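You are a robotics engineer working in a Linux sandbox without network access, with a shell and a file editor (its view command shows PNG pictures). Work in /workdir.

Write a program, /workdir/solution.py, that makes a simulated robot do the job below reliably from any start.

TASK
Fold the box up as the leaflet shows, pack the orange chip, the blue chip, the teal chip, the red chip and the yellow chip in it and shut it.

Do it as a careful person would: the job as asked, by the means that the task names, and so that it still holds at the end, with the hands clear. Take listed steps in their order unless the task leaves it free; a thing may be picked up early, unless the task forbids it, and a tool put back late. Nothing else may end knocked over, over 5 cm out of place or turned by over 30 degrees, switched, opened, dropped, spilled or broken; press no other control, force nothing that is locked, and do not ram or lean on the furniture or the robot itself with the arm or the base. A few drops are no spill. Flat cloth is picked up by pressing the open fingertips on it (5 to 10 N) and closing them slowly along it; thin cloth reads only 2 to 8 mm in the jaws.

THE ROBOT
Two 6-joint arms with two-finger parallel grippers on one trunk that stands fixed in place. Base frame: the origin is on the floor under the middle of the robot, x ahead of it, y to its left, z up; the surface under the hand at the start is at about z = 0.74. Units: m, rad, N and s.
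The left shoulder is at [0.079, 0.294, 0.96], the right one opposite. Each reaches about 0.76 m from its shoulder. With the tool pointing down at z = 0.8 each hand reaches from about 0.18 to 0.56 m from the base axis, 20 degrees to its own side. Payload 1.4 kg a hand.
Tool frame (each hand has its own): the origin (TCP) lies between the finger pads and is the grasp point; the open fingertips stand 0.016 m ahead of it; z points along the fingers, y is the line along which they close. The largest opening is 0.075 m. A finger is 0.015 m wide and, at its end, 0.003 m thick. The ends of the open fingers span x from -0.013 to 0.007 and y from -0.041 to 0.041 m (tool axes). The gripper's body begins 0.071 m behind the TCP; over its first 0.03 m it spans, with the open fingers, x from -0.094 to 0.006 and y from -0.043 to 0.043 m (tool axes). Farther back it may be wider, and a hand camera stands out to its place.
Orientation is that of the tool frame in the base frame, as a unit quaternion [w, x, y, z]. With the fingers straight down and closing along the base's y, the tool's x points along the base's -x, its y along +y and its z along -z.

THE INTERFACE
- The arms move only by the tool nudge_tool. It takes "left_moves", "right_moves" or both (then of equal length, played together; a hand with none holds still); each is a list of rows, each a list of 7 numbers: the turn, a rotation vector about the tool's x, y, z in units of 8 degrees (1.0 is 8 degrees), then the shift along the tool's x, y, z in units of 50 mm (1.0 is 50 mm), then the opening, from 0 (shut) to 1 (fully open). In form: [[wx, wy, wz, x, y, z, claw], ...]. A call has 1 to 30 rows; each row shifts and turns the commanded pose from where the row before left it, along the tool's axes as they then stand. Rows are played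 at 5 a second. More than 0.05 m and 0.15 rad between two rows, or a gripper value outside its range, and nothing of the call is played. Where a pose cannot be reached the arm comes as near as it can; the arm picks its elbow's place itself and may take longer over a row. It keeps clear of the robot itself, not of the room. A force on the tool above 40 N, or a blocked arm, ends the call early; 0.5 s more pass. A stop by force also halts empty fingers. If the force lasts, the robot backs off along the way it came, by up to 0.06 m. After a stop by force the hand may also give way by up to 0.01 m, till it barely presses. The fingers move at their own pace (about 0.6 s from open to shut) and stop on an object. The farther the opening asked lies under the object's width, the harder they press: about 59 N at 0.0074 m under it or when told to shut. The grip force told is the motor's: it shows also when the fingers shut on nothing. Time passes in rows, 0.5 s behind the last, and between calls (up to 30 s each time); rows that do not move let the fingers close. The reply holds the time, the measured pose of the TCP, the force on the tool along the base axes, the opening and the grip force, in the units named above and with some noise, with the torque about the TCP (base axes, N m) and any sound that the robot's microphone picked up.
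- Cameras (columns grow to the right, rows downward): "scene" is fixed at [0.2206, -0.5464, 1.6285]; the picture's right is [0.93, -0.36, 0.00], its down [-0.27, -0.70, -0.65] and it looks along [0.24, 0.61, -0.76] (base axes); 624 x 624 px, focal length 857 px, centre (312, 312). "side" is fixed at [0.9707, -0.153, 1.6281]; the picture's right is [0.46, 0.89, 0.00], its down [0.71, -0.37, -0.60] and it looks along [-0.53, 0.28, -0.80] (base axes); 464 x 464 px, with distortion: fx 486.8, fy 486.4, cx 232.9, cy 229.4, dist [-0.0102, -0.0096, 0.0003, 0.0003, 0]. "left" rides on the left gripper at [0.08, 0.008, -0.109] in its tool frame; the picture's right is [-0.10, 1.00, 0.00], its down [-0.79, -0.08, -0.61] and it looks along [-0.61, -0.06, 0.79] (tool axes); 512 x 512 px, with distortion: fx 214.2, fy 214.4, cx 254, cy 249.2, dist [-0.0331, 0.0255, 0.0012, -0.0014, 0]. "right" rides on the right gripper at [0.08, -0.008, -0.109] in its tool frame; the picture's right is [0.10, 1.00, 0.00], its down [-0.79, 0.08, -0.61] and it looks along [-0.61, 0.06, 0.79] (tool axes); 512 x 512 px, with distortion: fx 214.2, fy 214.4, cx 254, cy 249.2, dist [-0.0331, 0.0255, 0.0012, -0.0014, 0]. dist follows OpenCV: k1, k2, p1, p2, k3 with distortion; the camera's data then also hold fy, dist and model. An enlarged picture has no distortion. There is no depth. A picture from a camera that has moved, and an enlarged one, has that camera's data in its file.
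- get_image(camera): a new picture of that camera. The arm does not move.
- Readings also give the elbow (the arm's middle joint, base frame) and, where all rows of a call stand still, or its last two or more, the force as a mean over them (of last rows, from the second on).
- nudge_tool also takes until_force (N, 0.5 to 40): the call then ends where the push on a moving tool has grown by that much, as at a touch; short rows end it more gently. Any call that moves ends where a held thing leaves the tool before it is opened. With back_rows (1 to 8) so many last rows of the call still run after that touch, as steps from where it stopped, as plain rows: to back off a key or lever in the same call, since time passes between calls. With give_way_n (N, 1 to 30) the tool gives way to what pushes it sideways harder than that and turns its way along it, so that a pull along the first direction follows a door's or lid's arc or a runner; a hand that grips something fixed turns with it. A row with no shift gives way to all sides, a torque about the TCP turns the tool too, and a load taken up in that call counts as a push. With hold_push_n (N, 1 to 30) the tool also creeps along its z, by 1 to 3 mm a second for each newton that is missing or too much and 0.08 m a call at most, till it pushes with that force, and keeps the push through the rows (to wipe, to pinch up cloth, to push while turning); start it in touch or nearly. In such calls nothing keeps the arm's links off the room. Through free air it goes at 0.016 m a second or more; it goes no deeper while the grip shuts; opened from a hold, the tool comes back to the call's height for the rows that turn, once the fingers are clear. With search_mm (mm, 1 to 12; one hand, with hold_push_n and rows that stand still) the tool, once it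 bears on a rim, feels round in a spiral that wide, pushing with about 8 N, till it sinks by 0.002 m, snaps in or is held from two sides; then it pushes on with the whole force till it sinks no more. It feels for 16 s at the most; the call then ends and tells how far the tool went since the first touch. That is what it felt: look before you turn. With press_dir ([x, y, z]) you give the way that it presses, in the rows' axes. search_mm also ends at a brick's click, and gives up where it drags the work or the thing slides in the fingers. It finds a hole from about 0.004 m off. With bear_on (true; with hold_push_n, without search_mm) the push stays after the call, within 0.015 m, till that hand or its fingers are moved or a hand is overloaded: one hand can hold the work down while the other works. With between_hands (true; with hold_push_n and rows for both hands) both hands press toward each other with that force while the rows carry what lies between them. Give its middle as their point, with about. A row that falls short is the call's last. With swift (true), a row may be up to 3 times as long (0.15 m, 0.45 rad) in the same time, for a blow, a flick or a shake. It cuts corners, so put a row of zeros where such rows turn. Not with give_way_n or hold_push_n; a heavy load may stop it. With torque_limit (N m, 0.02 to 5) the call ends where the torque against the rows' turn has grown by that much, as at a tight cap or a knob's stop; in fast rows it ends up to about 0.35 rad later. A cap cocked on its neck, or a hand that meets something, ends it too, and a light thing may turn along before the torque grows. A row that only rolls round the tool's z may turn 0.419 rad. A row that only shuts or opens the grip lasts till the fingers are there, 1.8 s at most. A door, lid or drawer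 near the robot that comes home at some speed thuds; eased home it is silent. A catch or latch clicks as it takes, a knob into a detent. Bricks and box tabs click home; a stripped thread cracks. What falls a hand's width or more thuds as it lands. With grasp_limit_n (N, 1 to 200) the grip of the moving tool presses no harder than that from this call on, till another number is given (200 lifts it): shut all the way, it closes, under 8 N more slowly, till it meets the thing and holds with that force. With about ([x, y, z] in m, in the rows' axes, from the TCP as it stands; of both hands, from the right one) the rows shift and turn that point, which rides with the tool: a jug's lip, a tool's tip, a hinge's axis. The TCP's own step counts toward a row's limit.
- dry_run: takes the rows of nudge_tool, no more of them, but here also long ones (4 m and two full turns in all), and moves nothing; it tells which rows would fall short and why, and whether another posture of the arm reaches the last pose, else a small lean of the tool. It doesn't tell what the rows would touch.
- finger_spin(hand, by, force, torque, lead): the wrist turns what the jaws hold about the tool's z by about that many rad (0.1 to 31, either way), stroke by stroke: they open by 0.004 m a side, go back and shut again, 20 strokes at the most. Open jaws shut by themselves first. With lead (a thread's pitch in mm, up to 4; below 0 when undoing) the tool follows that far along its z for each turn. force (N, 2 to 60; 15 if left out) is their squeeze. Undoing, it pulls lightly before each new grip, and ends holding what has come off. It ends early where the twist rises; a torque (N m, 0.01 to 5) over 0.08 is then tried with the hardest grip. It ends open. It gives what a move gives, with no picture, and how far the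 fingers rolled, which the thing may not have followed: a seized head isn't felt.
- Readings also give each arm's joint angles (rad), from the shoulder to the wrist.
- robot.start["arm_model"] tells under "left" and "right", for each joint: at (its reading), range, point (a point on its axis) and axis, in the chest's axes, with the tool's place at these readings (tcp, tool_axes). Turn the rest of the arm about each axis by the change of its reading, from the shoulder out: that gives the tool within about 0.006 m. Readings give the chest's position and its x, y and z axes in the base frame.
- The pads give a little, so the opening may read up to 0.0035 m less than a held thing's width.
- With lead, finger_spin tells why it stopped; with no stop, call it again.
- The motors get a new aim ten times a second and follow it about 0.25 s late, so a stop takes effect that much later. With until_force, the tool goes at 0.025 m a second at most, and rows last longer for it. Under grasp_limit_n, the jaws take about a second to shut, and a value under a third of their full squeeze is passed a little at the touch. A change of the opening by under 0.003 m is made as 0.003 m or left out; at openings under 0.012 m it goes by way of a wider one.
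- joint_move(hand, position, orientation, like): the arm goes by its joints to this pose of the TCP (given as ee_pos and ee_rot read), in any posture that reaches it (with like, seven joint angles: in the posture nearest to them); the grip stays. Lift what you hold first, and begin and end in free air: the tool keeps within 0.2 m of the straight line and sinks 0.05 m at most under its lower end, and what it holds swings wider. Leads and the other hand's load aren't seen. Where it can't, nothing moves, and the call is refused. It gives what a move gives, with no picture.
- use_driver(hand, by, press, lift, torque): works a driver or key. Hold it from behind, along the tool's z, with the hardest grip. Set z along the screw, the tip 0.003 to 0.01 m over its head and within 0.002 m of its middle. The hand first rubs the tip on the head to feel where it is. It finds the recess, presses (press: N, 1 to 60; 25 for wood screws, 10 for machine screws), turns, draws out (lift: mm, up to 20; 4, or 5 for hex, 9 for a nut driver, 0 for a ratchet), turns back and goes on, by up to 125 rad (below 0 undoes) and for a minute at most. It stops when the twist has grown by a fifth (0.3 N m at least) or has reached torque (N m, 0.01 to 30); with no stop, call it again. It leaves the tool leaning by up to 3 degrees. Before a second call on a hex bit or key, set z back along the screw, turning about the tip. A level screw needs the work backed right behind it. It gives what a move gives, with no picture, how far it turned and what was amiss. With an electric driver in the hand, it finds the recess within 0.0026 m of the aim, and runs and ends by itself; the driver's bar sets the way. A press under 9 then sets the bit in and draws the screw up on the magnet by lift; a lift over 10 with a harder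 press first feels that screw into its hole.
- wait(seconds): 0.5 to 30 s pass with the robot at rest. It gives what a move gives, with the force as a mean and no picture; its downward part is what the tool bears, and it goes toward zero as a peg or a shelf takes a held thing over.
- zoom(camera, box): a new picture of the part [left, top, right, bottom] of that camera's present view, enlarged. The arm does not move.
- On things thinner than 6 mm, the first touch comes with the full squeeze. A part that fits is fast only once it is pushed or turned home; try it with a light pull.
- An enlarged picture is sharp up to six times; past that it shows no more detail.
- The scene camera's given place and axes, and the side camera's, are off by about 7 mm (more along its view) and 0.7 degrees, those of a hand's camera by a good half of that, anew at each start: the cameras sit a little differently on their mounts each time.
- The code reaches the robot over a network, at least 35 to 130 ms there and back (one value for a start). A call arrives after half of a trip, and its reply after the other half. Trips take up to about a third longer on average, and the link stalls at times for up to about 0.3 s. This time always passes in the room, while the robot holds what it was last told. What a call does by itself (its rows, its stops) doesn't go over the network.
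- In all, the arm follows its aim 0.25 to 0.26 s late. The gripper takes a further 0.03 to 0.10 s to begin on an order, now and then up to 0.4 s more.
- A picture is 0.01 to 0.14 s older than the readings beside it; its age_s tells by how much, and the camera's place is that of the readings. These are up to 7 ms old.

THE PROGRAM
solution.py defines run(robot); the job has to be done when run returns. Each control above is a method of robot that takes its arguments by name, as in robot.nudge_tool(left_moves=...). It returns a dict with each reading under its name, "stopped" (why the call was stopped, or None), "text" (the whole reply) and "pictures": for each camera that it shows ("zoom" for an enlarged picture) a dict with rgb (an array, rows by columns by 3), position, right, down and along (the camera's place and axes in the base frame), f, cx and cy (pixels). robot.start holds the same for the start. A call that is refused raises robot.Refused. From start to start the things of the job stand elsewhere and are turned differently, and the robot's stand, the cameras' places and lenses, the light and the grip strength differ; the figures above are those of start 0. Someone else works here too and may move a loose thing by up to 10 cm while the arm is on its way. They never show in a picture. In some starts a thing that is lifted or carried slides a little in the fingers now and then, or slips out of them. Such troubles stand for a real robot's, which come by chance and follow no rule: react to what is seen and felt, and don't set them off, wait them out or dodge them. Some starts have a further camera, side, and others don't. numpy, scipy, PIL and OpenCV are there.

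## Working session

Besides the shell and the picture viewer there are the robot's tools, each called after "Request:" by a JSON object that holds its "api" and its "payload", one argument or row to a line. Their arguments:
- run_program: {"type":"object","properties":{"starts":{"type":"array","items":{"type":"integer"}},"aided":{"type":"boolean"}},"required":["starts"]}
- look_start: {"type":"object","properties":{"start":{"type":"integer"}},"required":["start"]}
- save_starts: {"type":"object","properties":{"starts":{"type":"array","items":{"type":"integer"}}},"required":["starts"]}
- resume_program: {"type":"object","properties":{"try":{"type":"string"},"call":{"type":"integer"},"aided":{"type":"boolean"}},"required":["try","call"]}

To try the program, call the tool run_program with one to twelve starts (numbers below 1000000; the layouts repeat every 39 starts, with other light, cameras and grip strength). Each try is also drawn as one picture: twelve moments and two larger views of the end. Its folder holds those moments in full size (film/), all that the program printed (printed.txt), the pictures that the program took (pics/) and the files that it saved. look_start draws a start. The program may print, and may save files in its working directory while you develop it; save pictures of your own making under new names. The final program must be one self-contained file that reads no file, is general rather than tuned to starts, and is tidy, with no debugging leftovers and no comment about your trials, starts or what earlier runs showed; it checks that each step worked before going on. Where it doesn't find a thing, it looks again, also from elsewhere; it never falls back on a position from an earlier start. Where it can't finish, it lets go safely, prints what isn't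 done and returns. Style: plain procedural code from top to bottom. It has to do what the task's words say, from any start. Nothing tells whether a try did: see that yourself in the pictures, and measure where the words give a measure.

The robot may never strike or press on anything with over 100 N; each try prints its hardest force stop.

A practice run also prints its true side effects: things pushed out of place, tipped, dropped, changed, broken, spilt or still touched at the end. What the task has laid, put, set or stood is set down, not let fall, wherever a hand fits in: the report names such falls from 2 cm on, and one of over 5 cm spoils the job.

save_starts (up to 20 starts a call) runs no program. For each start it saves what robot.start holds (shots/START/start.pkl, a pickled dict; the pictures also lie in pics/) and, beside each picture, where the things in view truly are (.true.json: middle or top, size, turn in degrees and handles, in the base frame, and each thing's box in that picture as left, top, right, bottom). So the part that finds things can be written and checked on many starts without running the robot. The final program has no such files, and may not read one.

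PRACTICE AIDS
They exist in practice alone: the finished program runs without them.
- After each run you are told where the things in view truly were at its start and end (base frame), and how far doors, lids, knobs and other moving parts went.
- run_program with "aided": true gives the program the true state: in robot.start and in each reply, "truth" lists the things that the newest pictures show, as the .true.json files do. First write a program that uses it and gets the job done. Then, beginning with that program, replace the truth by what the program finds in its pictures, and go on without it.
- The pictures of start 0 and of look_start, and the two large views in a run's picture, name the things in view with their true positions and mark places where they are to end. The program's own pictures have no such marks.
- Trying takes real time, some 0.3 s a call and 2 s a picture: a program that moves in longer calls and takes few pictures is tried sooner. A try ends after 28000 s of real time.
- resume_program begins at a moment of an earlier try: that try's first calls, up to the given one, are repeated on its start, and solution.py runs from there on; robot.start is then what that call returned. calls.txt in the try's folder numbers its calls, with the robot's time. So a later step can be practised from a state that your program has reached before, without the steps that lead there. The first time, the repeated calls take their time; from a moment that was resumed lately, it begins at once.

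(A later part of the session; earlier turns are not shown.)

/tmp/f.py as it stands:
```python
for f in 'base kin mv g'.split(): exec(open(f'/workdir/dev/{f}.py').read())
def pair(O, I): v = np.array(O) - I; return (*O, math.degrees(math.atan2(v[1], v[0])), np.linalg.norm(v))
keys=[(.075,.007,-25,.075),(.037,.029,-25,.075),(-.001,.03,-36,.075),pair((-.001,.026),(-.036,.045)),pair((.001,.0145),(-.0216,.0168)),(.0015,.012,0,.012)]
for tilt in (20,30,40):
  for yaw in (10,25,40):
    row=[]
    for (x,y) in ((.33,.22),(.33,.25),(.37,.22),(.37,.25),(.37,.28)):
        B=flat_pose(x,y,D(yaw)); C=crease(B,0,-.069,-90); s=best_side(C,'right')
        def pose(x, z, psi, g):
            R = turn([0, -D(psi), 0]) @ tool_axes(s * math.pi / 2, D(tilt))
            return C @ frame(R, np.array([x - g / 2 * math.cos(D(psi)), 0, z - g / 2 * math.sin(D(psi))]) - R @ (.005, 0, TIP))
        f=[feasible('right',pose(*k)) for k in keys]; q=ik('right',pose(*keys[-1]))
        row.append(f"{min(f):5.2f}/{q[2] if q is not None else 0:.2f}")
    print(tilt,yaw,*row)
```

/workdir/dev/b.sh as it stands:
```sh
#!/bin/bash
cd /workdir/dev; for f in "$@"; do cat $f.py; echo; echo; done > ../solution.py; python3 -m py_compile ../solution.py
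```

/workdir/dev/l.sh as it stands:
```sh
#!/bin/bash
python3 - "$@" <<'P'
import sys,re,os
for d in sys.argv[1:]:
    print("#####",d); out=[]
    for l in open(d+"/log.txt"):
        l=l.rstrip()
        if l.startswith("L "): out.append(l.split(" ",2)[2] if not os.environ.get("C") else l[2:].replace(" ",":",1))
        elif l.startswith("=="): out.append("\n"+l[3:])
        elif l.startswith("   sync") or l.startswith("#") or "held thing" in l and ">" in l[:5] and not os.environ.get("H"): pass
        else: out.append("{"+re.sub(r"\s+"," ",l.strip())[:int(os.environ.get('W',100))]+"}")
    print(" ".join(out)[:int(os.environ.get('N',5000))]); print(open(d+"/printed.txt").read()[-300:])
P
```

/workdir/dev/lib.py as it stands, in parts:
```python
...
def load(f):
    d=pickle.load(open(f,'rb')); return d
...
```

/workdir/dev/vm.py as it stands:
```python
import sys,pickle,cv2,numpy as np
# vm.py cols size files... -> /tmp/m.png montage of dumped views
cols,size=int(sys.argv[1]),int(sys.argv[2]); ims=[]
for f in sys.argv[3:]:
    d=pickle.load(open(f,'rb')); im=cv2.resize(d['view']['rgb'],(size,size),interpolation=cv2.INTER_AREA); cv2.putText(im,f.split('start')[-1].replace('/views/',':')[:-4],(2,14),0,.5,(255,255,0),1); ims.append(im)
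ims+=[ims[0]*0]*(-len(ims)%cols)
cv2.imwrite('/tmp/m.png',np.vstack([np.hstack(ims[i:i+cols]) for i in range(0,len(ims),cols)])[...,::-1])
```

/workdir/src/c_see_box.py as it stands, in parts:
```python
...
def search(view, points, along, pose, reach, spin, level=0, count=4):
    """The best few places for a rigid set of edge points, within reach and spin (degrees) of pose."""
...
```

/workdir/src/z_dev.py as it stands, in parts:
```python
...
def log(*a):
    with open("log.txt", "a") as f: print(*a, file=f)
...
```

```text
truly, at the end (base frame, m): box middle [0.369, 0.195, 0.741], turned -24.0 degrees; orange chip middle [0.332, 0.253, 0.751], turned -117.0 degrees; box inside top [0.37, 0.197, 0.743], turned -24.0 degrees; blue chip middle [0.439, 0.204, 0.751], turned -113.0 degrees; teal chip middle [0.384, 0.226, 0.751], turned -114.0 degrees; red chip middle [0.333, 0.189, 0.751], turned -25.0 degrees; yellow chip middle [0.394, 0.164, 0.751], turned -114.0 degrees; yellow cloth middle [0.561, -0.259, 0.757], its own corners [[0.549, -0.277, 0.754], [0.437, -0.255, 0.749], [0.601, -0.199, 0.741], [0.676, -0.305, 0.741]], 28% lying open; box left back ear middle [0.332, 0.285, 0.764], turned to 89.4 degrees (shut 90.0, open 0.0); chip board middle [0.361, -0.061, 0.744], turned -96.0 degrees; box back wall middle [0.398, 0.259, 0.764], turned to 87.4 degrees (shut 90.0, open 0.0); blue work shorts middle [0.399, -0.569, 0.773], its own corners (two of the hem, then the upper outer ends) [[0.353, -0.559, 0.741], [0.362, -0.688, 0.741], [0.466, -0.687, 0.746], [0.492, -0.539, 0.742]], the middle of its top edge [0.419, -0.645, 0.741], 18% lying open; box left lid wing middle [0.288, 0.238, 0.767], turned to 90.2 degrees (shut 90.0, open 0.0); box left side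 middle [0.281, 0.235, 0.764], turned to 89.6 degrees (shut 90.0, open 0.0); box lid middle [0.372, 0.202, 0.784], turned to 95.2 degrees (shut 90.0, open 0.0); box right back ear middle [0.461, 0.226, 0.764], turned to 89.4 degrees (shut 90.0, open 0.0)
truly, parts that move: box left front ear turns from 90 (shut) to 0 (open) degrees: -0 at the start, -5.5 to 133.8 on the way, 89.6 at the end; box left side turns from 90 (shut) to 0 (open) degrees: 0 at the start, 0 to 137.1 on the way, 89.6 at the end; box front wall turns from 90 (shut) to 0 (open) degrees: -0 at the start, -0.3 to 90.8 on the way, 89.4 at the end; box wall top turns from 90 (shut) to 0 (open) degrees: -0 at the start, -0 to 120.8 on the way, 86.6 at the end; box inner wall turns from 90 (shut) to 0 (open) degrees: 0 at the start, -1.2 to 115.5 on the way, 93.9 at the end; box left back ear turns from 90 (shut) to 0 (open) degrees: 0 at the start, -5.5 to 136.3 on the way, 89.4 at the end; box back wall turns from 90 (shut) to 0 (open) degrees: -0 at the start, -0.4 to 90.6 on the way, 87.4 at the end; box right front ear turns from 90 (shut) to 0 (open) degrees: -0 at the start, -9.2 to 140 on the way, 89.6 at the end
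The box is folded, packed and shut.

start 309: the program ran to its end; ended at 1803 s after 929 calls; force stops 1, the hardest at 40 N; side effects: none; picture: runs/129_start309/film.png
truly, at the start (base frame, m): box middle [0.302, 0.194, 0.741], turned -97.0 degrees; orange chip middle [0.24, -0.155, 0.757], turned -78.0 degrees; box inside top [0.304, 0.194, 0.743], turned -97.0 degrees; blue chip middle [0.298, -0.237, 0.757], turned -83.0 degrees; teal chip middle [0.327, -0.141, 0.757], turned -81.0 degrees; red chip middle [0.385, -0.222, 0.757], turned -77.0 degrees; yellow chip middle [0.413, -0.126, 0.757], turned -84.0 degrees; chip board middle [0.334, -0.185, 0.744], turned -81.0 degrees; box right side middle [0.287, 0.075, 0.741], turned to 0.0 degrees (shut 90.0, open 0.0); box right back ear middle [0.377, 0.064, 0.741], turned to 0.0 degrees (shut 90.0, open 0.0); box back wall middle [0.393, 0.182, 0.741], turned to -0.0 degrees (shut 90.0, open 0.0); box right front ear middle [0.193, 0.087, 0.741], turned to -0.0 degrees (shut 90.0, open 0.0); box right lid wing middle [0.468, 0.063, 0.741], turned to 0.0 degrees (shut 90.0, open 0.0); box front wall middle [0.211, 0.205, 0.741], turned to -0.0 degrees (shut 90.0, open 0.0); box wall top middle [0.185, 0.208, 0.741], turned to -0.0 degrees (shut 90.0, open 0.0); box lid middle [0.479, 0.171, 0.741], turned to 0.0 degrees (shut 90.0, open 0.0)
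truly, at the end (base frame, m): box middle [0.373, 0.193, 0.741], turned -25.0 degrees; orange chip middle [0.336, 0.247, 0.751], turned -115.0 degrees; box inside top [0.374, 0.194, 0.743], turned -25.0 degrees; blue chip middle [0.444, 0.199, 0.751], turned -113.0 degrees; teal chip middle [0.391, 0.225, 0.751], turned -25.0 degrees; red chip middle [0.337, 0.187, 0.751], turned -25.0 degrees; yellow chip middle [0.397, 0.159, 0.751], turned -24.0 degrees; yellow cloth middle [0.461, -0.359, 0.757], its own corners [[0.449, -0.377, 0.754], [0.337, -0.355, 0.749], [0.501, -0.299, 0.741], [0.576, -0.405, 0.741]], 28% lying open; chip board middle [0.334, -0.185, 0.744], turned -81.0 degrees; box left back ear middle [0.336, 0.282, 0.764], turned to 89.4 degrees (shut 90.0, open 0.0); box back wall middle [0.403, 0.256, 0.764], turned to 87.3 degrees (shut 90.0, open 0.0); box left lid wing middle [0.292, 0.236, 0.767], turned to 89.0 degrees (shut 90.0, open 0.0); box left side middle [0.286, 0.233, 0.764], turned to 89.7 degrees (shut 90.0, open 0.0); box lid middle [0.376, 0.199, 0.784], turned to 95.2 degrees (shut 90.0, open 0.0); box right back ear middle [0.466, 0.223, 0.764], turned to 89.4 degrees (shut 90.0, open 0.0); box left front ear middle [0.284, 0.161, 0.764], turned to 89.6 degrees (shut 90.0, open 0.0)
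truly, parts that move: box right side turns from 90 (shut) to 0 (open) degrees: 0 at the start, 0 to 139.7 on the way, 88.8 at the end; box right back ear turns from 90 (shut) to 0 (open) degrees: 0 at the start, -11 to 135.4 on the way, 89.4 at the end; box back wall turns from 90 (shut) to 0 (open) degrees: -0 at the start, -1 to 90.5 on the way, 87.3 at the end; box right front ear turns from 90 (shut) to 0 (open) degrees: -0 at the start, -11 to 138.8 on the way, 89.6 at the end; box right lid wing turns from 90 (shut) to 0 (open) degrees: 0 at the start, 0 to 149.6 on the way, 87 at the end; box front wall turns from 90 (shut) to 0 (open) degrees: -0 at the start, -0.1 to 90.7 on the way, 89.4 at the end; box wall top turns from 90 (shut) to 0 (open) degrees: -0 at the start, -0 to 119.7 on the way, 80.9 at the end; box lid turns from 90 (shut) to 0 (open) degrees: 0 at the start, -0.4 to 95.2 on the way, 95.2 at the end
The box is folded, packed and shut.

start 310: the program ran to its end; ended at 1945 s after 1046 calls; force stops 3, the hardest at 45 N; side effects: none; picture: runs/129_start310/film.png
truly, at the start (base frame, m): box middle [0.449, 0.077, 0.741], turned -19.0 degrees; orange chip middle [0.282, -0.195, 0.757], turned -84.0 degrees; box inside top [0.45, 0.079, 0.743], turned -19.0 degrees; blue chip middle [0.33, -0.282, 0.757], turned -89.0 degrees; teal chip middle [0.37, -0.19, 0.757], turned -87.0 degrees; red chip middle [0.418, -0.278, 0.757], turned -83.0 degrees; yellow chip middle [0.457, -0.185, 0.757], turned -90.0 degrees; box left front ear middle [0.306, 0.026, 0.741], turned to -0.0 degrees (shut 90.0, open 0.0); chip board middle [0.372, -0.235, 0.744], turned -87.0 degrees; box left side middle [0.336, 0.115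, 0.741], turned to 0.0 degrees (shut 90.0, open 0.0); box front wall middle [0.42, -0.01, 0.741], turned to -0.0 degrees (shut 90.0, open 0.0); box wall top middle [0.412, -0.034, 0.741], turned to -0.0 degrees (shut 90.0, open 0.0); box inner wall middle [0.404, -0.058, 0.741], turned to 0.0 degrees (shut 90.0, open 0.0); box left back ear middle [0.365, 0.201, 0.741], turned to 0.0 degrees (shut 90.0, open 0.0); box back wall middle [0.478, 0.164, 0.741], turned to -0.0 degrees (shut 90.0, open 0.0); yellow cloth middle [0.511, -0.409, 0.757], its own corners [[0.499, -0.427, 0.754], [0.387, -0.405, 0.749], [0.551, -0.349, 0.741], [0.626, -0.455, 0.741]], 28% lying open
truly, at the end (base frame, m): box middle [0.384, 0.185, 0.741], turned -25.0 degrees; orange chip middle [0.344, 0.243, 0.751], turned -116.0 degrees; box inside top [0.385, 0.187, 0.743], turned -25.0 degrees; blue chip middle [0.453, 0.195, 0.751], turned -22.0 degrees; teal chip middle [0.398, 0.217, 0.751], turned -24.0 degrees; red chip middle [0.346, 0.18, 0.751], turned -25.0 degrees; yellow chip middle [0.409, 0.15, 0.751], turned -25.0 degrees; chip board middle [0.372, -0.235, 0.744], turned -87.0 degrees; yellow cloth middle [0.511, -0.409, 0.757], its own corners [[0.499, -0.427, 0.754], [0.387, -0.405, 0.749], [0.551, -0.349, 0.741], [0.626, -0.455, 0.741]], 28% lying open; box left back ear middle [0.346, 0.275, 0.764], turned to 89.4 degrees (shut 90.0, open 0.0); box back wall middle [0.413, 0.249, 0.764], turned to 87.3 degrees (shut 90.0, open 0.0); box left lid wing middle [0.302, 0.228, 0.767], turned to 88.2 degrees (shut 90.0, open 0.0); box left side middle [0.296, 0.226, 0.764], turned to 89.6 degrees (shut 90.0, open 0.0); box lid middle [0.387, 0.192, 0.784], turned to 95.0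 degrees (shut 90.0, open 0.0); box right back ear middle [0.476, 0.216, 0.764], turned to 89.4 degrees (shut 90.0, open 0.0); box left front ear middle [0.294, 0.154, 0.764], turned to 89.6 degrees (shut 90.0, open 0.0)
truly, parts that move: box left front ear turns from 90 (shut) to 0 (open) degrees: -0 at the start, -10.4 to 136 on the way, 89.6 at the end; box left side turns from 90 (shut) to 0 (open) degrees: 0 at the start, 0 to 139.4 on the way, 89.6 at the end; box front wall turns from 90 (shut) to 0 (open) degrees: -0 at the start, -0.1 to 90.6 on the way, 89.5 at the end; box wall top turns from 90 (shut) to 0 (open) degrees: -0 at the start, -0 to 127.4 on the way, 83.8 at the end; box inner wall turns from 90 (shut) to 0 (open) degrees: 0 at the start, -1.3 to 109.9 on the way, 96.7 at the end; box left back ear turns from 90 (shut) to 0 (open) degrees: 0 at the start, -10.4 to 135 on the way, 89.4 at the end; box back wall turns from 90 (shut) to 0 (open) degrees: -0 at the start, -0.5 to 90.6 on the way, 87.3 at the end; box left lid wing turns from 90 (shut) to 0 (open) degrees: 0 at the start, 0 to 147.8 on the way, 88.2 at the end
The box is folded, packed and shut.

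start 311: the program ran to its end; ended at 1774 s after 913 calls; force stops 1, the hardest at 44 N; side effects: none; picture: runs/129_start311/film.png
truly, at the start (base frame, m): box middle [0.416, 0.146, 0.741], turned -120.0 degrees; orange chip middle [0.418, -0.169, 0.757], turned 86.0 degrees; box inside top [0.418, 0.146, 0.743], turned -120.0 degrees; blue chip middle [0.385, -0.075, 0.757], turned 81.0 degrees; teal chip middle [0.331, -0.159, 0.757], turned 83.0 degrees; red chip middle [0.298, -0.065, 0.757], turned 87.0 degrees; yellow chip middle [0.243, -0.149, 0.757], turned 80.0 degrees; box right front ear middle [0.275, 0.09, 0.741], turned to -0.0 degrees (shut 90.0, open 0.0); box front wall middle [0.337, 0.192, 0.741], turned to -0.0 degrees (shut 90.0, open 0.0); box wall top middle [0.314, 0.205, 0.741], turned to -0.0 degrees (shut 90.0, open 0.0); box inner wall middle [0.292, 0.218, 0.741], turned to 0.0 degrees (shut 90.0, open 0.0); box right side middle [0.357, 0.043, 0.741], turned to 0.0 degrees (shut 90.0, open 0.0); chip board middle [0.336, -0.115, 0.744], turned 83.0 degrees; box left front ear middle [0.394, 0.297, 0.741], turned to -0.0 degrees (shut 90.0, open 0.0); box right back ear middle [0.436, -0.002, 0.741], turned to 0.0 degrees (shut 90.0, open 0.0); box back wall middle [0.496, 0.101, 0.741], turned to -0.0 degrees (shut 90.0, open 0.0)
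truly, at the end (base frame, m): box middle [0.379, 0.187, 0.741], turned -25.0 degrees; orange chip middle [0.339, 0.247, 0.751], turned 153.0 degrees; box inside top [0.379, 0.188, 0.743], turned -25.0 degrees; blue chip middle [0.449, 0.194, 0.751], turned 68.0 degrees; teal chip middle [0.394, 0.219, 0.751], turned 65.0 degrees; red chip middle [0.339, 0.182, 0.751], turned 66.0 degrees; yellow chip middle [0.403, 0.152, 0.751], turned 65.0 degrees; yellow cloth middle [0.512, -0.309, 0.757], its own corners [[0.499, -0.327, 0.754], [0.387, -0.305, 0.749], [0.551, -0.249, 0.741], [0.627, -0.355, 0.741]], 28% lying open; chip board middle [0.336, -0.115, 0.744], turned 83.0 degrees; box left back ear middle [0.341, 0.277, 0.764], turned to 89.4 degrees (shut 90.0, open 0.0); box back wall middle [0.408, 0.251, 0.764], turned to 87.3 degrees (shut 90.0, open 0.0); box left lid wing middle [0.297, 0.23, 0.768], turned to 89.2 degrees (shut 90.0, open 0.0); box left side middle [0.291, 0.227, 0.764], turned to 89.6 degrees (shut 90.0, open 0.0); box lid middle [0.382, 0.193, 0.785], turned to 94.3 degrees (shut 90.0, open 0.0); blue work shorts middle [0.349, -0.619, 0.773], its own corners (two of the hem, then the upper outer ends) [[0.304, -0.609, 0.741], [0.312, -0.738, 0.741], [0.417, -0.737, 0.746], [0.442, -0.589, 0.742]], the middle of its top edge [0.369, -0.695, 0.741], 18% lying open; box right back ear middle [0.471, 0.217, 0.764], turned to 89.4 degrees (shut 90.0, open 0.0)
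truly, parts that move: box right front ear turns from 90 (shut) to 0 (open) degrees: -0 at the start, -20.7 to 140.8 on the way, 89.6 at the end; box front wall turns from 90 (shut) to 0 (open) degrees: -0 at the start, -0.1 to 90.6 on the way, 89.4 at the end; box wall top turns from 90 (shut) to 0 (open) degrees: -0 at the start, -0 to 126.4 on the way, 82.8 at the end; box inner wall turns from 90 (shut) to 0 (open) degrees: 0 at the start, -0.8 to 109.7 on the way, 97 at the end; box right side turns from 90 (shut) to 0 (open) degrees: 0 at the start, 0 to 143.4 on the way, 88.8 at the end; box left front ear turns from 90 (shut) to 0 (open) degrees: -0 at the start, -9.4 to 138.3 on the way, 89.6 at the end; box right back ear turns from 90 (shut) to 0 (open) degrees: 0 at the start, -20.7 to 135.4 on the way, 89.4 at the end; box back wall turns from 90 (shut) to 0 (open) degrees: -0 at the start, -0.5 to 90.6 on the way, 87.3 at the end
The box is folded, packed and shut.
```

```bash
cd /workdir/runs; N=9000 C=1 W=70 ../dev/l.sh 129_start294 | grep -a "^fold_ears" | cut -c1-900; grep -a "^#" 129_start294/log.txt | tail -8 | cut -c1-100; grep -a -A3 "cal [0-9]" 129_start294/log.txt | cut -c1-100; N=9000 W=50 ../dev/l.sh 129_start287 | grep -a "^pack" | cut -c1-250; for s in 129_start*; do echo -n "${s:9}: "; N=9000 W=42 ../dev/l.sh $s | grep -a "^fold_front" | sed 's/r:Fals//g; s/ mv[-0-9,]*//g; s/.*carry//; s/> [0-9]* heard: //g' | cut -c1-250; done
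```

```text
fold_ears @299 t=567 lv -2 0 309:carry() 326:e(rbe40)* 342:e(rbe72/85)* 359:e(lbe54)* 373:e(lbe82) 382:carry() 391:carry() 400:carry() 409:carry() 418:carry() 427:carry() 436:carry() {ERR Stuck('the box could not be moved into reach') [('fold_ears', 1663}
#   carry gap 0.0 38.7
# 409 [0.378 0.393] -45 rs=116 rbe=31 ls=75 lbe=80 | true ls=73 lbe=83 rbe=84 rs=68
#   carry gap 0.0 0.0
# 418 [0.38  0.391] -44 rs=117 rbe=31 ls=74 lbe=81 | true ls=73 lbe=83 rbe=84 rs=68
#   carry gap 0.0 0.1
# 427 [0.381 0.39 ] -44 rs=117 rbe=31 ls=74 lbe=81 | true ls=73 lbe=83 rbe=84 rs=68
#   carry gap 0.0 0.1
# 436 [0.382 0.388] -44 rs=117 rbe=31 ls=74 lbe=81 | true ls=73 lbe=83 rbe=84 rs=68
   cal 30 right 14 worst [4. 5. 5. 5.]
#   left [-0.7 -0.2 -0.2  1.2 -1.4 -1.3] [4. 2.] [-0.1 -0.3 -0.2  2.4  5.  -5.7]
#   right [-0.2  0.  -0.3 -1.1 -0.2 -1.2] [-4. -2.] [ 0.1 -0.1 -0.1  0.3  1.2 -2.5]
   gauge [ 3. -1.] -0.7
pack orange @706 t=1413 lv -1 -2 carry() () {orange at 274,9 e-0,-2,0} put_chip() {orange in -43,32,1 e-0,-1,0} 
pack blue @742 t=1468 lv -1 -2 {blue at 343,-61 e-2,-1,0} put_chip() {blue in 47,29,-2 e0,-1,0} 
pack teal @763 t=1498 lv -1 -2 {teal at 356,38 e-2,-1,0} put_chip() {teal in 4,30,-0 e1,-1,0} 
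pack red @790 t=1538 lv -1 -2 {red at 425,-33 e-3,-1,0} put_chip() {red in -30,-25,-2 e1,1,0} 
pack yellow @811 t=1568 lv -1 -2 {yellow at 439,65 e-3,-2,0} put_chip() {yellow in 41,-24,-6 e4,-3,-8 tilt19} 
280: (mv0,7) (fw-0) {felt 5.4} lift_wall(fw25/30 wt75 iw5) (fw26) {click, click} {felt 5.4} wrap_wall(fw90 wt81 iw96) 
287: () (fw-0) {felt 4.0} lift_wall(fw28/35 wt75/68 iw5) (fw30/35) {click, click} {felt 4.0} wrap_wall(fw90 wt82 iw96) 
291: () (fw0) {felt 5.4} lift_wall(fw25 wt81 iw0) (fw24) {BLOCKED wrap_wall row 2 (right): 45 N [135} wrap_wall(fw48 wt80 iw5/10) (fw48) {click, click} {felt 5.4} wrap_wall(fw90 wt82 iw96) 
293: () (fw-0) {felt 3.3} lift_wall(fw34 wt68 iw-0)* (fw34) {click, click} {felt 3.3} wrap_wall(fw90 wt82 iw96) 
294: 296: () (fw51) {click, click} {felt 1.5} wrap_wall(fw90 wt81 iw96) 
302: () (fw0) {felt 4.4} lift_wall(fw32 wt72 iw-0) (fw32) {click, click} {felt 4.4} wrap_wall(fw91 wt81 iw96) 
304: () (fw1) {felt 4.6} lift_wall(fw30 wt75 iw7)* (fw30) {click, click} {felt 4.6} wrap_wall(fw90 wt81 iw96) 
307: () (fw-2) {felt 4.3} lift_wall(fw31 wt73 iw0) (fw32) {click, click} {felt 4.3} wrap_wall(fw91 wt75/88 iw102/91) 
309: () (fw-0) {felt 4.0} lift_wall(fw31 wt70 iw-0)* (fw31) {click, click} {felt 4.0} wrap_wall(fw90 wt81 iw96) 
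310: (mv6,1) (fw1 err3,2,-0) {felt 3.5} lift_wall(fw37 wt73 iw-1)* (fw38) {click, click} {felt 3.5} wrap_wall(fw91 wt81 iw96) 
311: (mv7,7) (fw-0) {felt 5.6} lift_wall(fw36 wt79 iw-0) (fw36) {click, click} {felt 5.6} wrap_wall(fw90 wt82 iw96) 
```

```bash
cd /workdir/runs; grep -a "^# [0-9]" 129_start294/log.txt | sed -n '/^# 309/,/^# 400/p' | cut -c1-100; N=9000 W=60 ../dev/l.sh 129_start296 | grep -a "^fold_front" | sed 's/r:Fals//g; s/ mv[-0-9,]*//g' | cut -c1-500; for s in 291 296; do echo $s; grep -a "^#w\|BLOCKED wrap\|felt" 129_start$s/log.txt | sed 's/\.\]/]/g; s/\. / /g; s/  */ /g; s/box \[[^]]*\]//; s/psi [-0-9]* //' | awk '{print}' | cut -d' ' -f2-22 | sed -n '11,28p' | cut -c1-100; done; sed -n 205,232p ../src/c_see_box.py
```

```text
# 309 [0.375 0.4  ] -45 rs=79 ls=81 | true ls=80 rs=80
# 326 [0.371 0.401] -46 rs=83 rbe=40 ls=79 | true ls=80 rbe=40 rs=84
# 342 [0.37  0.401] -46 rs=97 rbe=72 ls=79 | true ls=80 rbe=85 rs=77
# 359 [0.371 0.401] -46 rs=108 rbe=69 ls=79 lbe=54 | true ls=79 lbe=54 rbe=85 rs=77
# 373 [0.37  0.401] -46 rs=120 rbe=59 ls=74 lbe=82 | true ls=73 lbe=83 rbe=84 rs=77
# 382 [0.373 0.398] -46 rs=116 rbe=51 ls=74 lbe=81 | true ls=73 lbe=83 rbe=84 rs=75
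# 391 [0.374 0.397] -45 rs=116 rbe=37 ls=74 lbe=81 | true ls=73 lbe=83 rbe=84 rs=69
# 400 [0.376 0.395] -45 rs=117 rbe=31 ls=73 lbe=81 | true ls=73 lbe=83 rbe=84 rs=69
fold_front_wall @397 t=730 lv -1 0 (wt6 err0,-4,0) (wt22/17) (wt34/26) r+(wt64) r+(wt70) carry() (fw1 err3,1,0) {felt -1.8} lift_wall(fw-2 wt51? iw-0) carry() r+(wt74) carry() (fw0) {felt 1.5} lift_wall(fw13 wt78 iw0) (fw14 err4,1,0) {> 613 stopped in row 3 (right hand): the arm was blocked (ha} {BLOCKED wrap_wall row 3 (right): the arm was blocked (hand o} wrap_wall(fw41 wt75 iw5)* (fw43) {> 668 stopped in row 3 (right hand): the arm was blocked (ha} {BLOCKED wrap_wall row 3 (right): the arm wa
291
521 I [ 1.1 -4 42.4] O [55.3 4.6] F [ 0 -1 1]  1 G 0 g66.1 27.3 77.5
522 I [-14.1 -3.3 44.3] O [38.1 3.8] F [ 0 1 -1]  2 G 0 g66.1 27.3 77.5 1.4
523 I [-14.6 -3.2 44.7] O [37.5 4.1] F [-1 2 -2]  1 G 0 g66.1 27.2 77.5 1.4 82.8
524 I [-20.4 -3 57.9] O [27.3 12.1] F [-1 2 -3]  0 G 1 g66.1 29.2 77.5 1.4 82.8
525 I [-23.4 -3.1 69.9] O [20 20.1] F [ 1 1 -3]  -1 G 1 g66.1 41.5 77.4 1.4
526 I [-22.6 -3.5 72.3] O [18.8 20.8] F [ 0 2 -4]  0 G 1 g66.1 43.3 77.4 1.4
527 I [-23 -3.2 76.5] O [16.6 23.2] F [ 1 2 -4]  -1 G 2 g66.4 47.9 77.4 1.4
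528 I [-23.9 -3 78.1] O [14.5 23.9] F [ 2 2 -3]  1 G 2 g66.4 51.3 77.4 1.4
529 I [-26.3 -3.1 79.8] O [10.6 25 ] F [ 3 3 -3]  3 G 2 g66.1 56.2 77.4
530 I [-25.6 -3.2 78 ] O [ 7.6 27.8] F [ 1 3 -3]  2 G 1 g60.2 62.8
531 I [-23.2 -4 75.3] O [ 6.3 29.3] F [ 1 4 -3]  0 G 2 g54.6 66.5 77.4
532 I [-21.2 -3.8 71.2] O [ 4.8 30.6] F [-1 4 -4]  0 G 1 g48.2 69.1 77.4 1.4
533 I [-24.4 -5.7 63.2] O [ 4.1 28.2] F [-2 5 -5]  -2 G 0 g45.1 66.1 78.7 1.5
534 I [-27.3 -5.1 57.4] O [ 3.7 28.6] F [-4 7 -6]  -1 G 1 g42.3 67.4 86.7 2.6
535 I [-29 -4.8 53.1] O [ 5.5 29.1] F [-4 6 -4]  1 G 0 g42.0 66.6 93.6 2.9
536 I [-27.8 -4.5 49.7] O [ 7.1 31.9] F [-1 4 1]  4 G 0 g39.2 64.0 99.8 3.5
537 I [-27.1 -5.5 45.8] O [ 6.6 31.3] F [1 2 5]  10 G 3 g36.7 64.6 100.9 6.5
538 I [-29.3 -5.9 44 ] O [ 4.9 31.6] F [ 3 -1 9]  18 G 16 g36.4 67.0
296
554 I [-13.6 3 33.6] O [54.4 2 ] F [-1 2 -1]  2 G 0 g75.0 0.0 75.2 1.3
555 I [-25.6 3.5 33.9] O [42.6 2.5] F [4 0 0]  2 G 0 g75.0 -0.0 75.5 1.3 83.6
556 I [-26.3 3.6 32.6] O [41.8 1.2] F [ 3 10 -6]  -1 G 0 g75.0 -0.0 75.7 1.3
557 I [-26 3.9 33.8] O [41.9 2 ] F [ 2 13 -8]  -1 G 0 g75.0 0.2 76.3
558 I [-26.6 4.1 36 ] O [41.2 3.9] F [ 1 16 -10]  -3 G 1 g75.0 1.7 77.0
559 I [-32 1.8 52.8] O [35.8 20.6] F [ 3 12 -9]  -4 G 0 g75.0 23.4 82.0 1.3
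560 I [-41 0.1 65.1] O [26.5 32.6] F [ 3 13 -6]  0 G 0 g75.0 41.6 83.5 1.3
561 I [-63.7 -6.2 78.4] O [ 1.7 41.9] F [-1 10 -3]  4 G 0 g75.0 24.8 119.7 4.6
563 I [-9.2 1.9 46.9] O [58.4 14.5] F [-0 -0 1]  2 G 0 g75.0 15.0 75.6 1.5 84.4
felt 1.5
584 I [ 4 1.1 45.5] O [58.1 7.7] F [0 0 0]  2 G 0 g66.0 15.0 75.6 1.5
585 I [-11.3 -0.1 46.8] O [40.9 6.4] F [ 1 -2 1]  3 G 0 g66.0 15.0 75.6 1.5
586 I [-11.3 0 46.8] O [40.9 6.4] F [ 2 -2 2]  2 G 1 g66.0 15.0 75.6 1.5
587 I [-9.8 2.9 55.1] O [39.4 10.8] F [ 4 -2 -0]  0 G 1 g66.2 21.0 75.6 1.5
588 I [-15.2 4.9 75.3] O [28.9 25.8] F [ 4 1 -2]  2 G 2 g66.3 44.3 75.6 1.5
589 I [-17.7 7 83.5] O [24 32] F [ 2 8 -3]  1 G 1 g66.3 51.4 75.6 1.5
590 I [-18.9 5.9 89 ] O [20 35.7] F [ 1 12 -3]  2 G 0 g66.0 56.5 75.6
591 I [-26.5 -3 84.4] O [10.4 29.5] F [ 2 9 -2]  3 G 1 g66.2 67.3 75.4 1.4
    flat, known = dict.fromkeys(NAMES[1:], 0), known_edges([])
    points, along, seen = edge_points(pose, flat, view["pose"][:3, 3])
    use = np.flatnonzero(seen & (EDGES["face"] > 0))[::3]
    for tilt in ((0, 0), (1, 0), (-1, 0), (0, 1), (0, -1)):
        tilted = dict(view, pose=view["pose"] @ frame(turn(D(4) * np.array([*tilt, 0]))))
        fits = [refine(tilted, place, flat, known, camera=(0.07, 0.02), widths=(16, 12, 9, 6, 4))
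                for place in search(tilted, points[use], along[use], pose, reach, spin, count=3 if spin < 90 else 10)]
        fit = max(fits, key=lambda fit: agreement(fit["view"], fit["pose"], flat, 1))
        fit = refine(fit["view"], fit["pose"], flat, known, camera=(0.03, 0.01), widths=(4, 3, 2, 1.5, 1.5))
        if fit["share"] > 0.7 and agreement(fit["view"], fit["pose"], flat, 1) > 60:
            return fit
    return None


def worth(fits, angles, levels=(1, 2)):
    return sum(agreement(fit["view"], fit["pose"], angles, level) for fit in fits for level in levels)


def scan(fits, angles, name, span, step, levels):
    """The angles with this crease at its best within span of where it is; a change has to earn a little."""
    choices = [{**angles, name: angles[name] + change} for change in np.arange(-span, span + 1, step)
               if change == 0 or angles[name] + change > -3 or name == "flap"]
    return max(choices, key=lambda choice: worth(fits, choice, levels) - 0.05 * abs(choice[name] - angles[name]))


def loose_creases(names):
    """The creases, besides these, that are bent and not locked in the front wall."""
    return [name for name, angle in BOX["angles"].items() if angle > 3 and name not in names and not (BOX["wrapped"] and name in WRAPPED)]
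```

```bash
cd /workdir/runs; cat > ../dev/wr2.py <<'E'
import sys,re,math,glob,pickle,numpy as np
for d in sys.argv[1:]:
    st=[pickle.load(open(f,'rb')) for f in sorted(glob.glob(d+"/state_*.pkl"))[-1:]][0]; G=st["DEV"]["gauge"]
    p=np.array([0.375,0.17,0.74,1]); out=np.array([math.sin(.38),-math.cos(.38),0]); g=((G@p-p)[:3]@out)*1000
    rows=[]
    for l in open(d+"/log.txt",errors="ignore"):
        if l.startswith("#w"):
            m=re.search(r"O \[(.*?)\].*F \[(.*?)\] box \[(.*?)\].* g([\d.]+) (\S+) (\S+) (\S+)",l)
            O=[float(x) for x in m[1].split()]; F=[float(x) for x in m[2].split()]
            rows.append((O[0]+g,O[1],F,float(m[4]),float(m[5]) if m[5]!="None" else -99))
    if not rows: continue
    s=f"{d[:3]}_{d[-3:]} touch {rows[4][0]:.0f},{rows[4][1]:.0f} Fy{rows[4][2][1]:.0f} |"
    for k in range(1,len(rows)-7):
        if 57<rows[k][3]<62 and rows[k-1][3]>64 and rows[k+1][3]<56:
            s+=" ".join(f" {r[0]:.0f},{r[1]:.0f}:{r[4]:.0f}" for r in (rows[k-1],rows[k+2],rows[k+5],rows[k+7]))+f" Fz{max(r[2][2] for r in rows[k:k+11]):.0f} |"
    print(s)
E
python3 ../dev/wr2.py 128_start* 129_start*
```

```text
128_202 touch 44,3 Fy2 | 11,27:68  6,31:79  7,28:73  8,30:73 Fz15 |
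128_213 touch 44,5 Fy6 | 11,25:68  6,30:80  5,29:80  8,29:76 Fz14 |
128_234 touch 46,1 Fy1 | 14,27:65  8,32:77  8,27:77  10,30:73 Fz15 |
128_253 touch 46,2 Fy2 | 13,26:65  8,30:76  7,30:74  8,30:72 Fz16 |
128_254 touch 42,4 Fy-2 | 8,29:71  3,31:81  6,27:74  6,28:76 Fz16 |
128_258 touch 45,2 Fy2 | 10,26:68  7,31:76  5,28:77  7,30:74 Fz15 |
128_259 touch 48,2 Fy1 | 16,26:63  10,31:76  9,26:74  11,30:74 Fz16 |
128_260 touch 46,3 Fy3 | 16,25:63  7,33:81  7,28:81  8,30:76 Fz11 |
128_262 touch 47,0 Fy1 | 14,26:64  8,30:77  7,28:80  9,29:76 Fz18 |
128_263 touch 43,4 Fy-0 | 9,28:71  3,33:84  6,27:77  7,29:76 Fz15 |
128_264 touch 45,2 Fy2 | 13,25:65  9,29:74  7,30:75  8,31:74 Fz12 |
128_267 touch 46,2 Fy4 | 14,26:64  9,30:75  8,29:76  10,30:73 Fz15 |
129_280 touch 46,1 Fy3 | 15,24:61  11,30:73  11,30:72  11,31:71 Fz17 |
129_287 touch 45,-0 Fy3 | 13,26:65  9,30:74  7,29:74  9,30:73 Fz15 |
129_291 touch 46,-0 Fy2 | 18,25:56  13,31:69  13,29:67  14,31:65 Fz17 | 16,25:61  12,28:70  10,28:70  12,30:69 Fz18 |
129_293 touch 44,0 Fy2 | 14,26:60  9,29:72  6,28:74  10,30:71 Fz18 |
129_296 touch 37,8 Fy1 | 9,24:66  7,20:70  7,27:73  9,31:73 Fz6 | 13,21:62  8,26:73  6,26:74  7,29:73 Fz3 | 12,24:64  6,27:76  5,24:75  6,29:76 Fz7 | 9,24:68  4,27:80  5,24:74  5,27:77 Fz3 |
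129_302 touch 45,-0 Fy4 | 15,26:62  10,31:73  10,29:74  10,31:71 Fz19 |
129_304 touch 45,-0 Fy2 | 16,26:60  12,30:70  10,28:70  13,30:69 Fz19 |
129_307 touch 44,1 Fy2 | 15,26:60  13,29:66  11,30:70  12,32:67 Fz18 |
129_309 touch 45,2 Fy4 | 16,25:60  11,30:72  8,30:73  10,31:70 Fz18 |
129_310 touch 44,1 Fy4 | 14,21:57  11,28:69  8,30:74  9,30:72 Fz16 |
129_311 touch 46,2 Fy2 | 17,25:60  12,29:72  11,27:70  12,30:70 Fz19 |
```

```bash
cd /workdir/runs; grep -a "arm was blocked" 129_start296/log.txt | head -2 | cut -c1-200; grep -a "^# [0-9]" 129_start296/log.txt | sed -n '/^# 5[0-9][0-9]/p' | cut -c1-50 | tail -4; ls 129_start294/views | tail -14 | tr '\n' ' '; cd 129_start294/views; python3 ../../../dev/vm.py 3 420 0339.pkl 0342.pkl 0359.pkl 2>&1 | tail -2; cd ../..; grep -a "^#w" 129_start296/log.txt | sed 's/\.\]/]/g; s/\. / /g; s/  */ /g; s/box \[[^]]*\]//; s/psi [-0-9]* //' | cut -d' ' -f2-20 | sed -n '/^60[4-9]/,/^61[2-9]/p' | cut -c1-90
```

```text
   > 613 stopped in row 3 (right hand): the arm was blocked (hand on something 
   BLOCKED wrap_wall row 3 (right): the arm was blocked (hand on something outside); the co [1365, 1878]
# 540 [0.351 0.341] 42 fw=-2 wt=78 rs=82 rfe=78 rb
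# 544 [0.35  0.344] 42 wt=78 rs=81 rfe=78 rbe=84 l
# 574 [0.352 0.338] 42 fw=13 wt=78 rs=83 rfe=81 rb
# 578 [0.353 0.342] 42 fw=14 wt=80 rs=80 rfe=80 rb
0323.pkl 0326.pkl 0339.pkl 0342.pkl 0356.pkl 0359.pkl 0373.pkl 0382.pkl 0391.pkl 0400.pkl 0409.pkl 0418.pkl 0427.pkl 0436.pkl 604 I [-18 16.5 45.7] O [ 8 41.6] F [-0 8 5]  13 G 2 g26.3 73.3
605 I [-18.2 19.4 46.8] O [ 5.3 44 ] F [-0 11 6]  15 G 2 g23.7
606 I [-33.6 24.5 47.7] O [-10.3 47.5] F [-3 12 7]  14 G 0 g23.3 73.7 96.0
607 I [-23.2 26.1 48.9] O [-22.4 48.9] F [-3 15 5]  15 G 0 g0.8 73.7 95.9
608 I [-2.6 26.2 48.2] O [-2 48.2] F [-2 14 5]  17 G 0 g0.6 73.1 100.8
609 I [-3.9 26.7 48.1] O [-3.1 48 ] F [-3 16 4]  15 G 0 g0.8 73.0
610 I [-2.5 25.2 46.9] O [-1.8 46.7] F [-2 15 4]  14 G 0 g0.8 72.7 101.6
611 I [-14.7 24.6 45.7] O [-13.9 45.6] F [-4 16 9]  20 G 0 g0.8 72.9 97.5
612 I [-14.3 25.5 41.6] O [-13.5 41.6] F [-5 23 8]  26 G 0 g0.8 72.9 97.6
```

View /tmp/m.png

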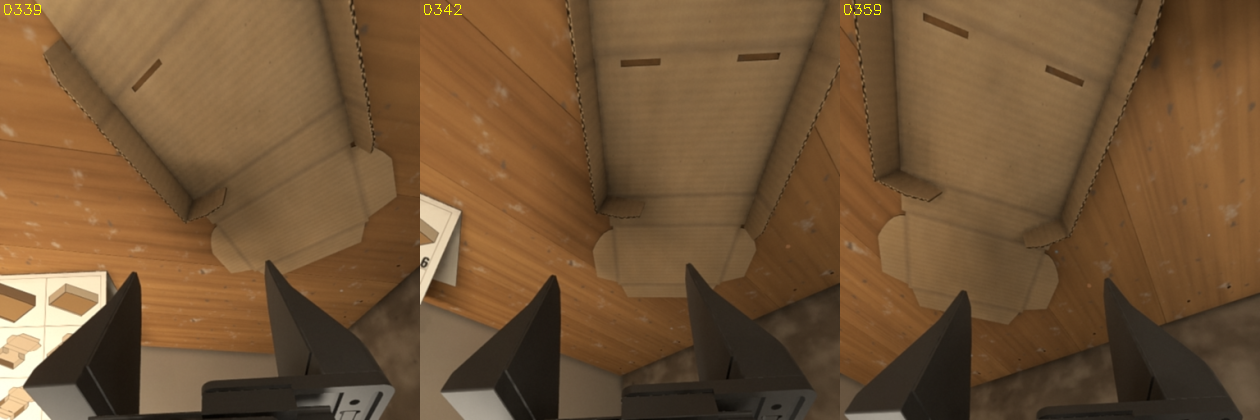

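```bash
cd /workdir/src; ls -la; wc -l *.py; cat b.sh; cat a_geom.py
```

```text
total 132
drwxr-xr-x  2 agent agent  4096 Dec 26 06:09 .
drwxr-xr-x 10 agent agent  4096 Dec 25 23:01 ..
-rw-r--r--  1 agent agent  5212 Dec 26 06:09 a_geom.py
-rwxr-xr-x  1 agent agent   196 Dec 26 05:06 b.sh
-rw-r--r--  1 agent agent 11267 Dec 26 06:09 b_arm.py
-rw-r--r--  1 agent agent  3657 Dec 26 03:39 c_cam.py
-rw-r--r--  1 agent agent 15354 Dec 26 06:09 c_see_box.py
-rw-r--r--  1 agent agent  5512 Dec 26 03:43 c_see_chips.py
-rw-r--r--  1 agent agent  7534 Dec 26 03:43 c_to_look.py
-rw-r--r--  1 agent agent 21783 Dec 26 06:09 d_fold.py
-rw-r--r--  1 agent agent 14085 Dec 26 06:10 e_pack.py
-rw-r--r--  1 agent agent   772 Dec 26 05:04 x1.py
-rw-r--r--  1 agent agent   294 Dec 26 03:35 x2.py
-rw-r--r--  1 agent agent  1486 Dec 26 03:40 x3.py
-rw-r--r--  1 agent agent 11179 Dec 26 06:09 z_dev.py
  154 a_geom.py
  249 b_arm.py
   65 c_cam.py
  268 c_see_box.py
   99 c_see_chips.py
  147 c_to_look.py
  417 d_fold.py
  330 e_pack.py
   13 x1.py
   10 x2.py
   20 x3.py
  139 z_dev.py
 1911 total
#!/bin/bash
cd /workdir/src; first=1; for f in "$@"; do for g in ${f}*.py; do [ $first = 1 ] || { echo; echo; }; first=0; cat $g; done; done > ../solution.py; python3 -m py_compile ../solution.py
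"""Fold a roll-end mailer from its flat blank, pack five chips in it and shut it.

Poses are 4x4 matrices in the base frame; lengths are in m and angles in rad unless they pass through D().
The box's own frame has x to its right, y toward the lid and its origin in the middle of its floor.
"""
import math
import re

import cv2
import numpy as np
from scipy.ndimage import maximum_filter
from scipy.optimize import least_squares
from scipy.spatial.transform import Rotation

D = math.radians
UP = np.array([0.0, 0.0, 1.0])
TABLE = 0.74
CARD = 0.003
TIP = 0.016
OPEN = 0.075


class Blocked(Exception):
    """A move was out of reach or ended early."""


class Stuck(Exception):
    """A step did not work, also when it was tried again."""


# ---------------------------------------------------------------- geometry

def unit(v):
    v = np.asarray(v, float)
    return v / np.linalg.norm(v)


def wrap(angle):
    return (angle + math.pi) % (2 * math.pi) - math.pi


def turn(vec):
    return cv2.Rodrigues(np.asarray(vec, float))[0]


def turn_of(R):
    return Rotation.from_matrix(R).as_rotvec()


def frame(R=np.eye(3), p=(0, 0, 0)):
    T = np.eye(4)
    T[:3, :3], T[:3, 3] = R, p
    return T


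def inverse(T):
    return frame(T[:3, :3].T, -T[:3, :3].T @ T[:3, 3])


def apply(T, points):
    return np.asarray(points, float) @ T[:3, :3].T + T[:3, 3]


def twist(x):
    return frame(turn(x[:3]), x[3:6])


def twist_of(T):
    return np.r_[turn_of(T[:3, :3]), T[:3, 3]]


def shifted(T, v):
    return frame(T[:3, :3], T[:3, 3] + v)


def lifted(T, dz):
    return shifted(T, dz * UP)


def hinge(point, axis, angle):
    R = turn(np.asarray(axis, float) * angle)
    return frame(R, point - R @ point)


def flat_pose(x, y, yaw, z=TABLE + CARD / 2):
    return frame(turn(UP * yaw), (x, y, z))


def yaw_of(T):
    return math.atan2(T[1, 0], T[0, 0])


def tool_axes(heading, pitch=0.0, lean=0.0):
    """Fingers down with the camera looking toward heading; pitch swings the tips that way, lean to its left."""
    return turn(UP * heading) @ turn([lean, 0, 0]) @ turn([0, -pitch, 0]) @ np.diag([-1.0, 1, -1])


def tip_at(point, R, tip=(0.004, 0, TIP)):
    """The tool pose with axes R that has the given point of the tool at point."""
    return frame(R, point - R @ tip)


# ---------------------------------------------------------------- the blank

def make_panels():
    """name: (parent, point on the crease, crease axis, outline), for the flat blank."""
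    def whole(half):
        return half + [(-x, y) for x, y in half[::-1]]

    def own(s, points):
        return [(s * x, y) for x, y in points][::s]

    panels = {
        "floor": (None, (0, 0), (1, 0), whole([(96.5, -69), (96.5, 69)])),
        "front wall": ("floor", (0, -69), (-1, 0), whole([(97.9, -114.2), (97.9, -76), (96.5, -69)])),
        "wall top": ("front wall", (0, -114.2), (-1, 0), whole([(93.3, -120.9), (93.6, -114.2)])),
        "inner wall": ("wall top", (0, -120.9), (-1, 0),
                       whole([(35.2, -162.5), (37, -165.5), (68.8, -165.5), (70.6, -162.5), (90.9, -162.5), (93.3, -120.9)])),
        "back wall": ("floor", (0, 69), (1, 0), whole([(96.5, 69), (96.5, 114)])),
        "lid": ("back wall", (0, 114), (1, 0), whole([(92.5, 114), (92.5, 242.2)])),
        "flap": ("lid", (0, 242.2), (1, 0), whole([(87.3, 242.2), (75.8, 278.8)])),
    }
    for tag, s in (("right", 1), ("left", -1)):
        panels[tag + " side"] = ("floor", (s * 96.5, 0), (0, -s),
                                 own(s, [(96.5, -65.8), (141.5, -65.8), (141.5, 65.8), (96.5, 65.8)]))
        panels[tag + " front ear"] = (tag + " side", (s * 119.6, -65.6), (-1, 0),
                                      own(s, [(99.8, -123.4), (129.4, -123.4), (139.4, -103.8), (139.4, -65.6), (99.8, -65.6)]))
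        panels[tag + " back ear"] = (tag + " side", (s * 119.6, 65.6), (1, 0),
                                     own(s, [(99.8, 65.6), (139.6, 65.6), (139.6, 98.1), (129.6, 117.9), (99.8, 117.9)]))
        panels[tag + " wing"] = ("lid", (s * 92.3, 190), (0, -s),
                                 own(s, [(92.3, 120.2), (99, 121.7), (106.5, 127), (114.1, 135), (129.3, 162.1), (129.3, 221.1), (92.3, 235.5)]))
    return {name: (parent, np.r_[point, 0] / 1000, np.r_[axis, 0.0], np.array(outline) / 1000)
            for name, (parent, point, axis, outline) in panels.items()}


PANELS = make_panels()
NAMES = list(PANELS)
OUTLINE = np.array([(x, y, 0) for panel in PANELS.values() for x, y in panel[3]])
MIDDLE = np.array([0, 0.057, 0])
BOX = {"pose": None, "angles": dict.fromkeys(NAMES[1:], 0.0), "wrapped": False, "felt": 0.0}


def panel_frames(pose, angles):
    """For each panel, the map from flat-blank coordinates to the frame that pose is given in; angles in degrees."""
    frames = {}
    for name, (parent, point, axis, _) in PANELS.items():
        frames[name] = pose if parent is None else frames[parent] @ hinge(point, axis, D(angles.get(name, 0)))
    return frames


def crease_frame(name, pose):
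    """A frame on the table at this panel's crease, with x pointing out over the panel."""
    _, point, axis, _ = PANELS[name]
    return pose @ frame(turn(UP * math.atan2(axis[0], -axis[1])), point)
```

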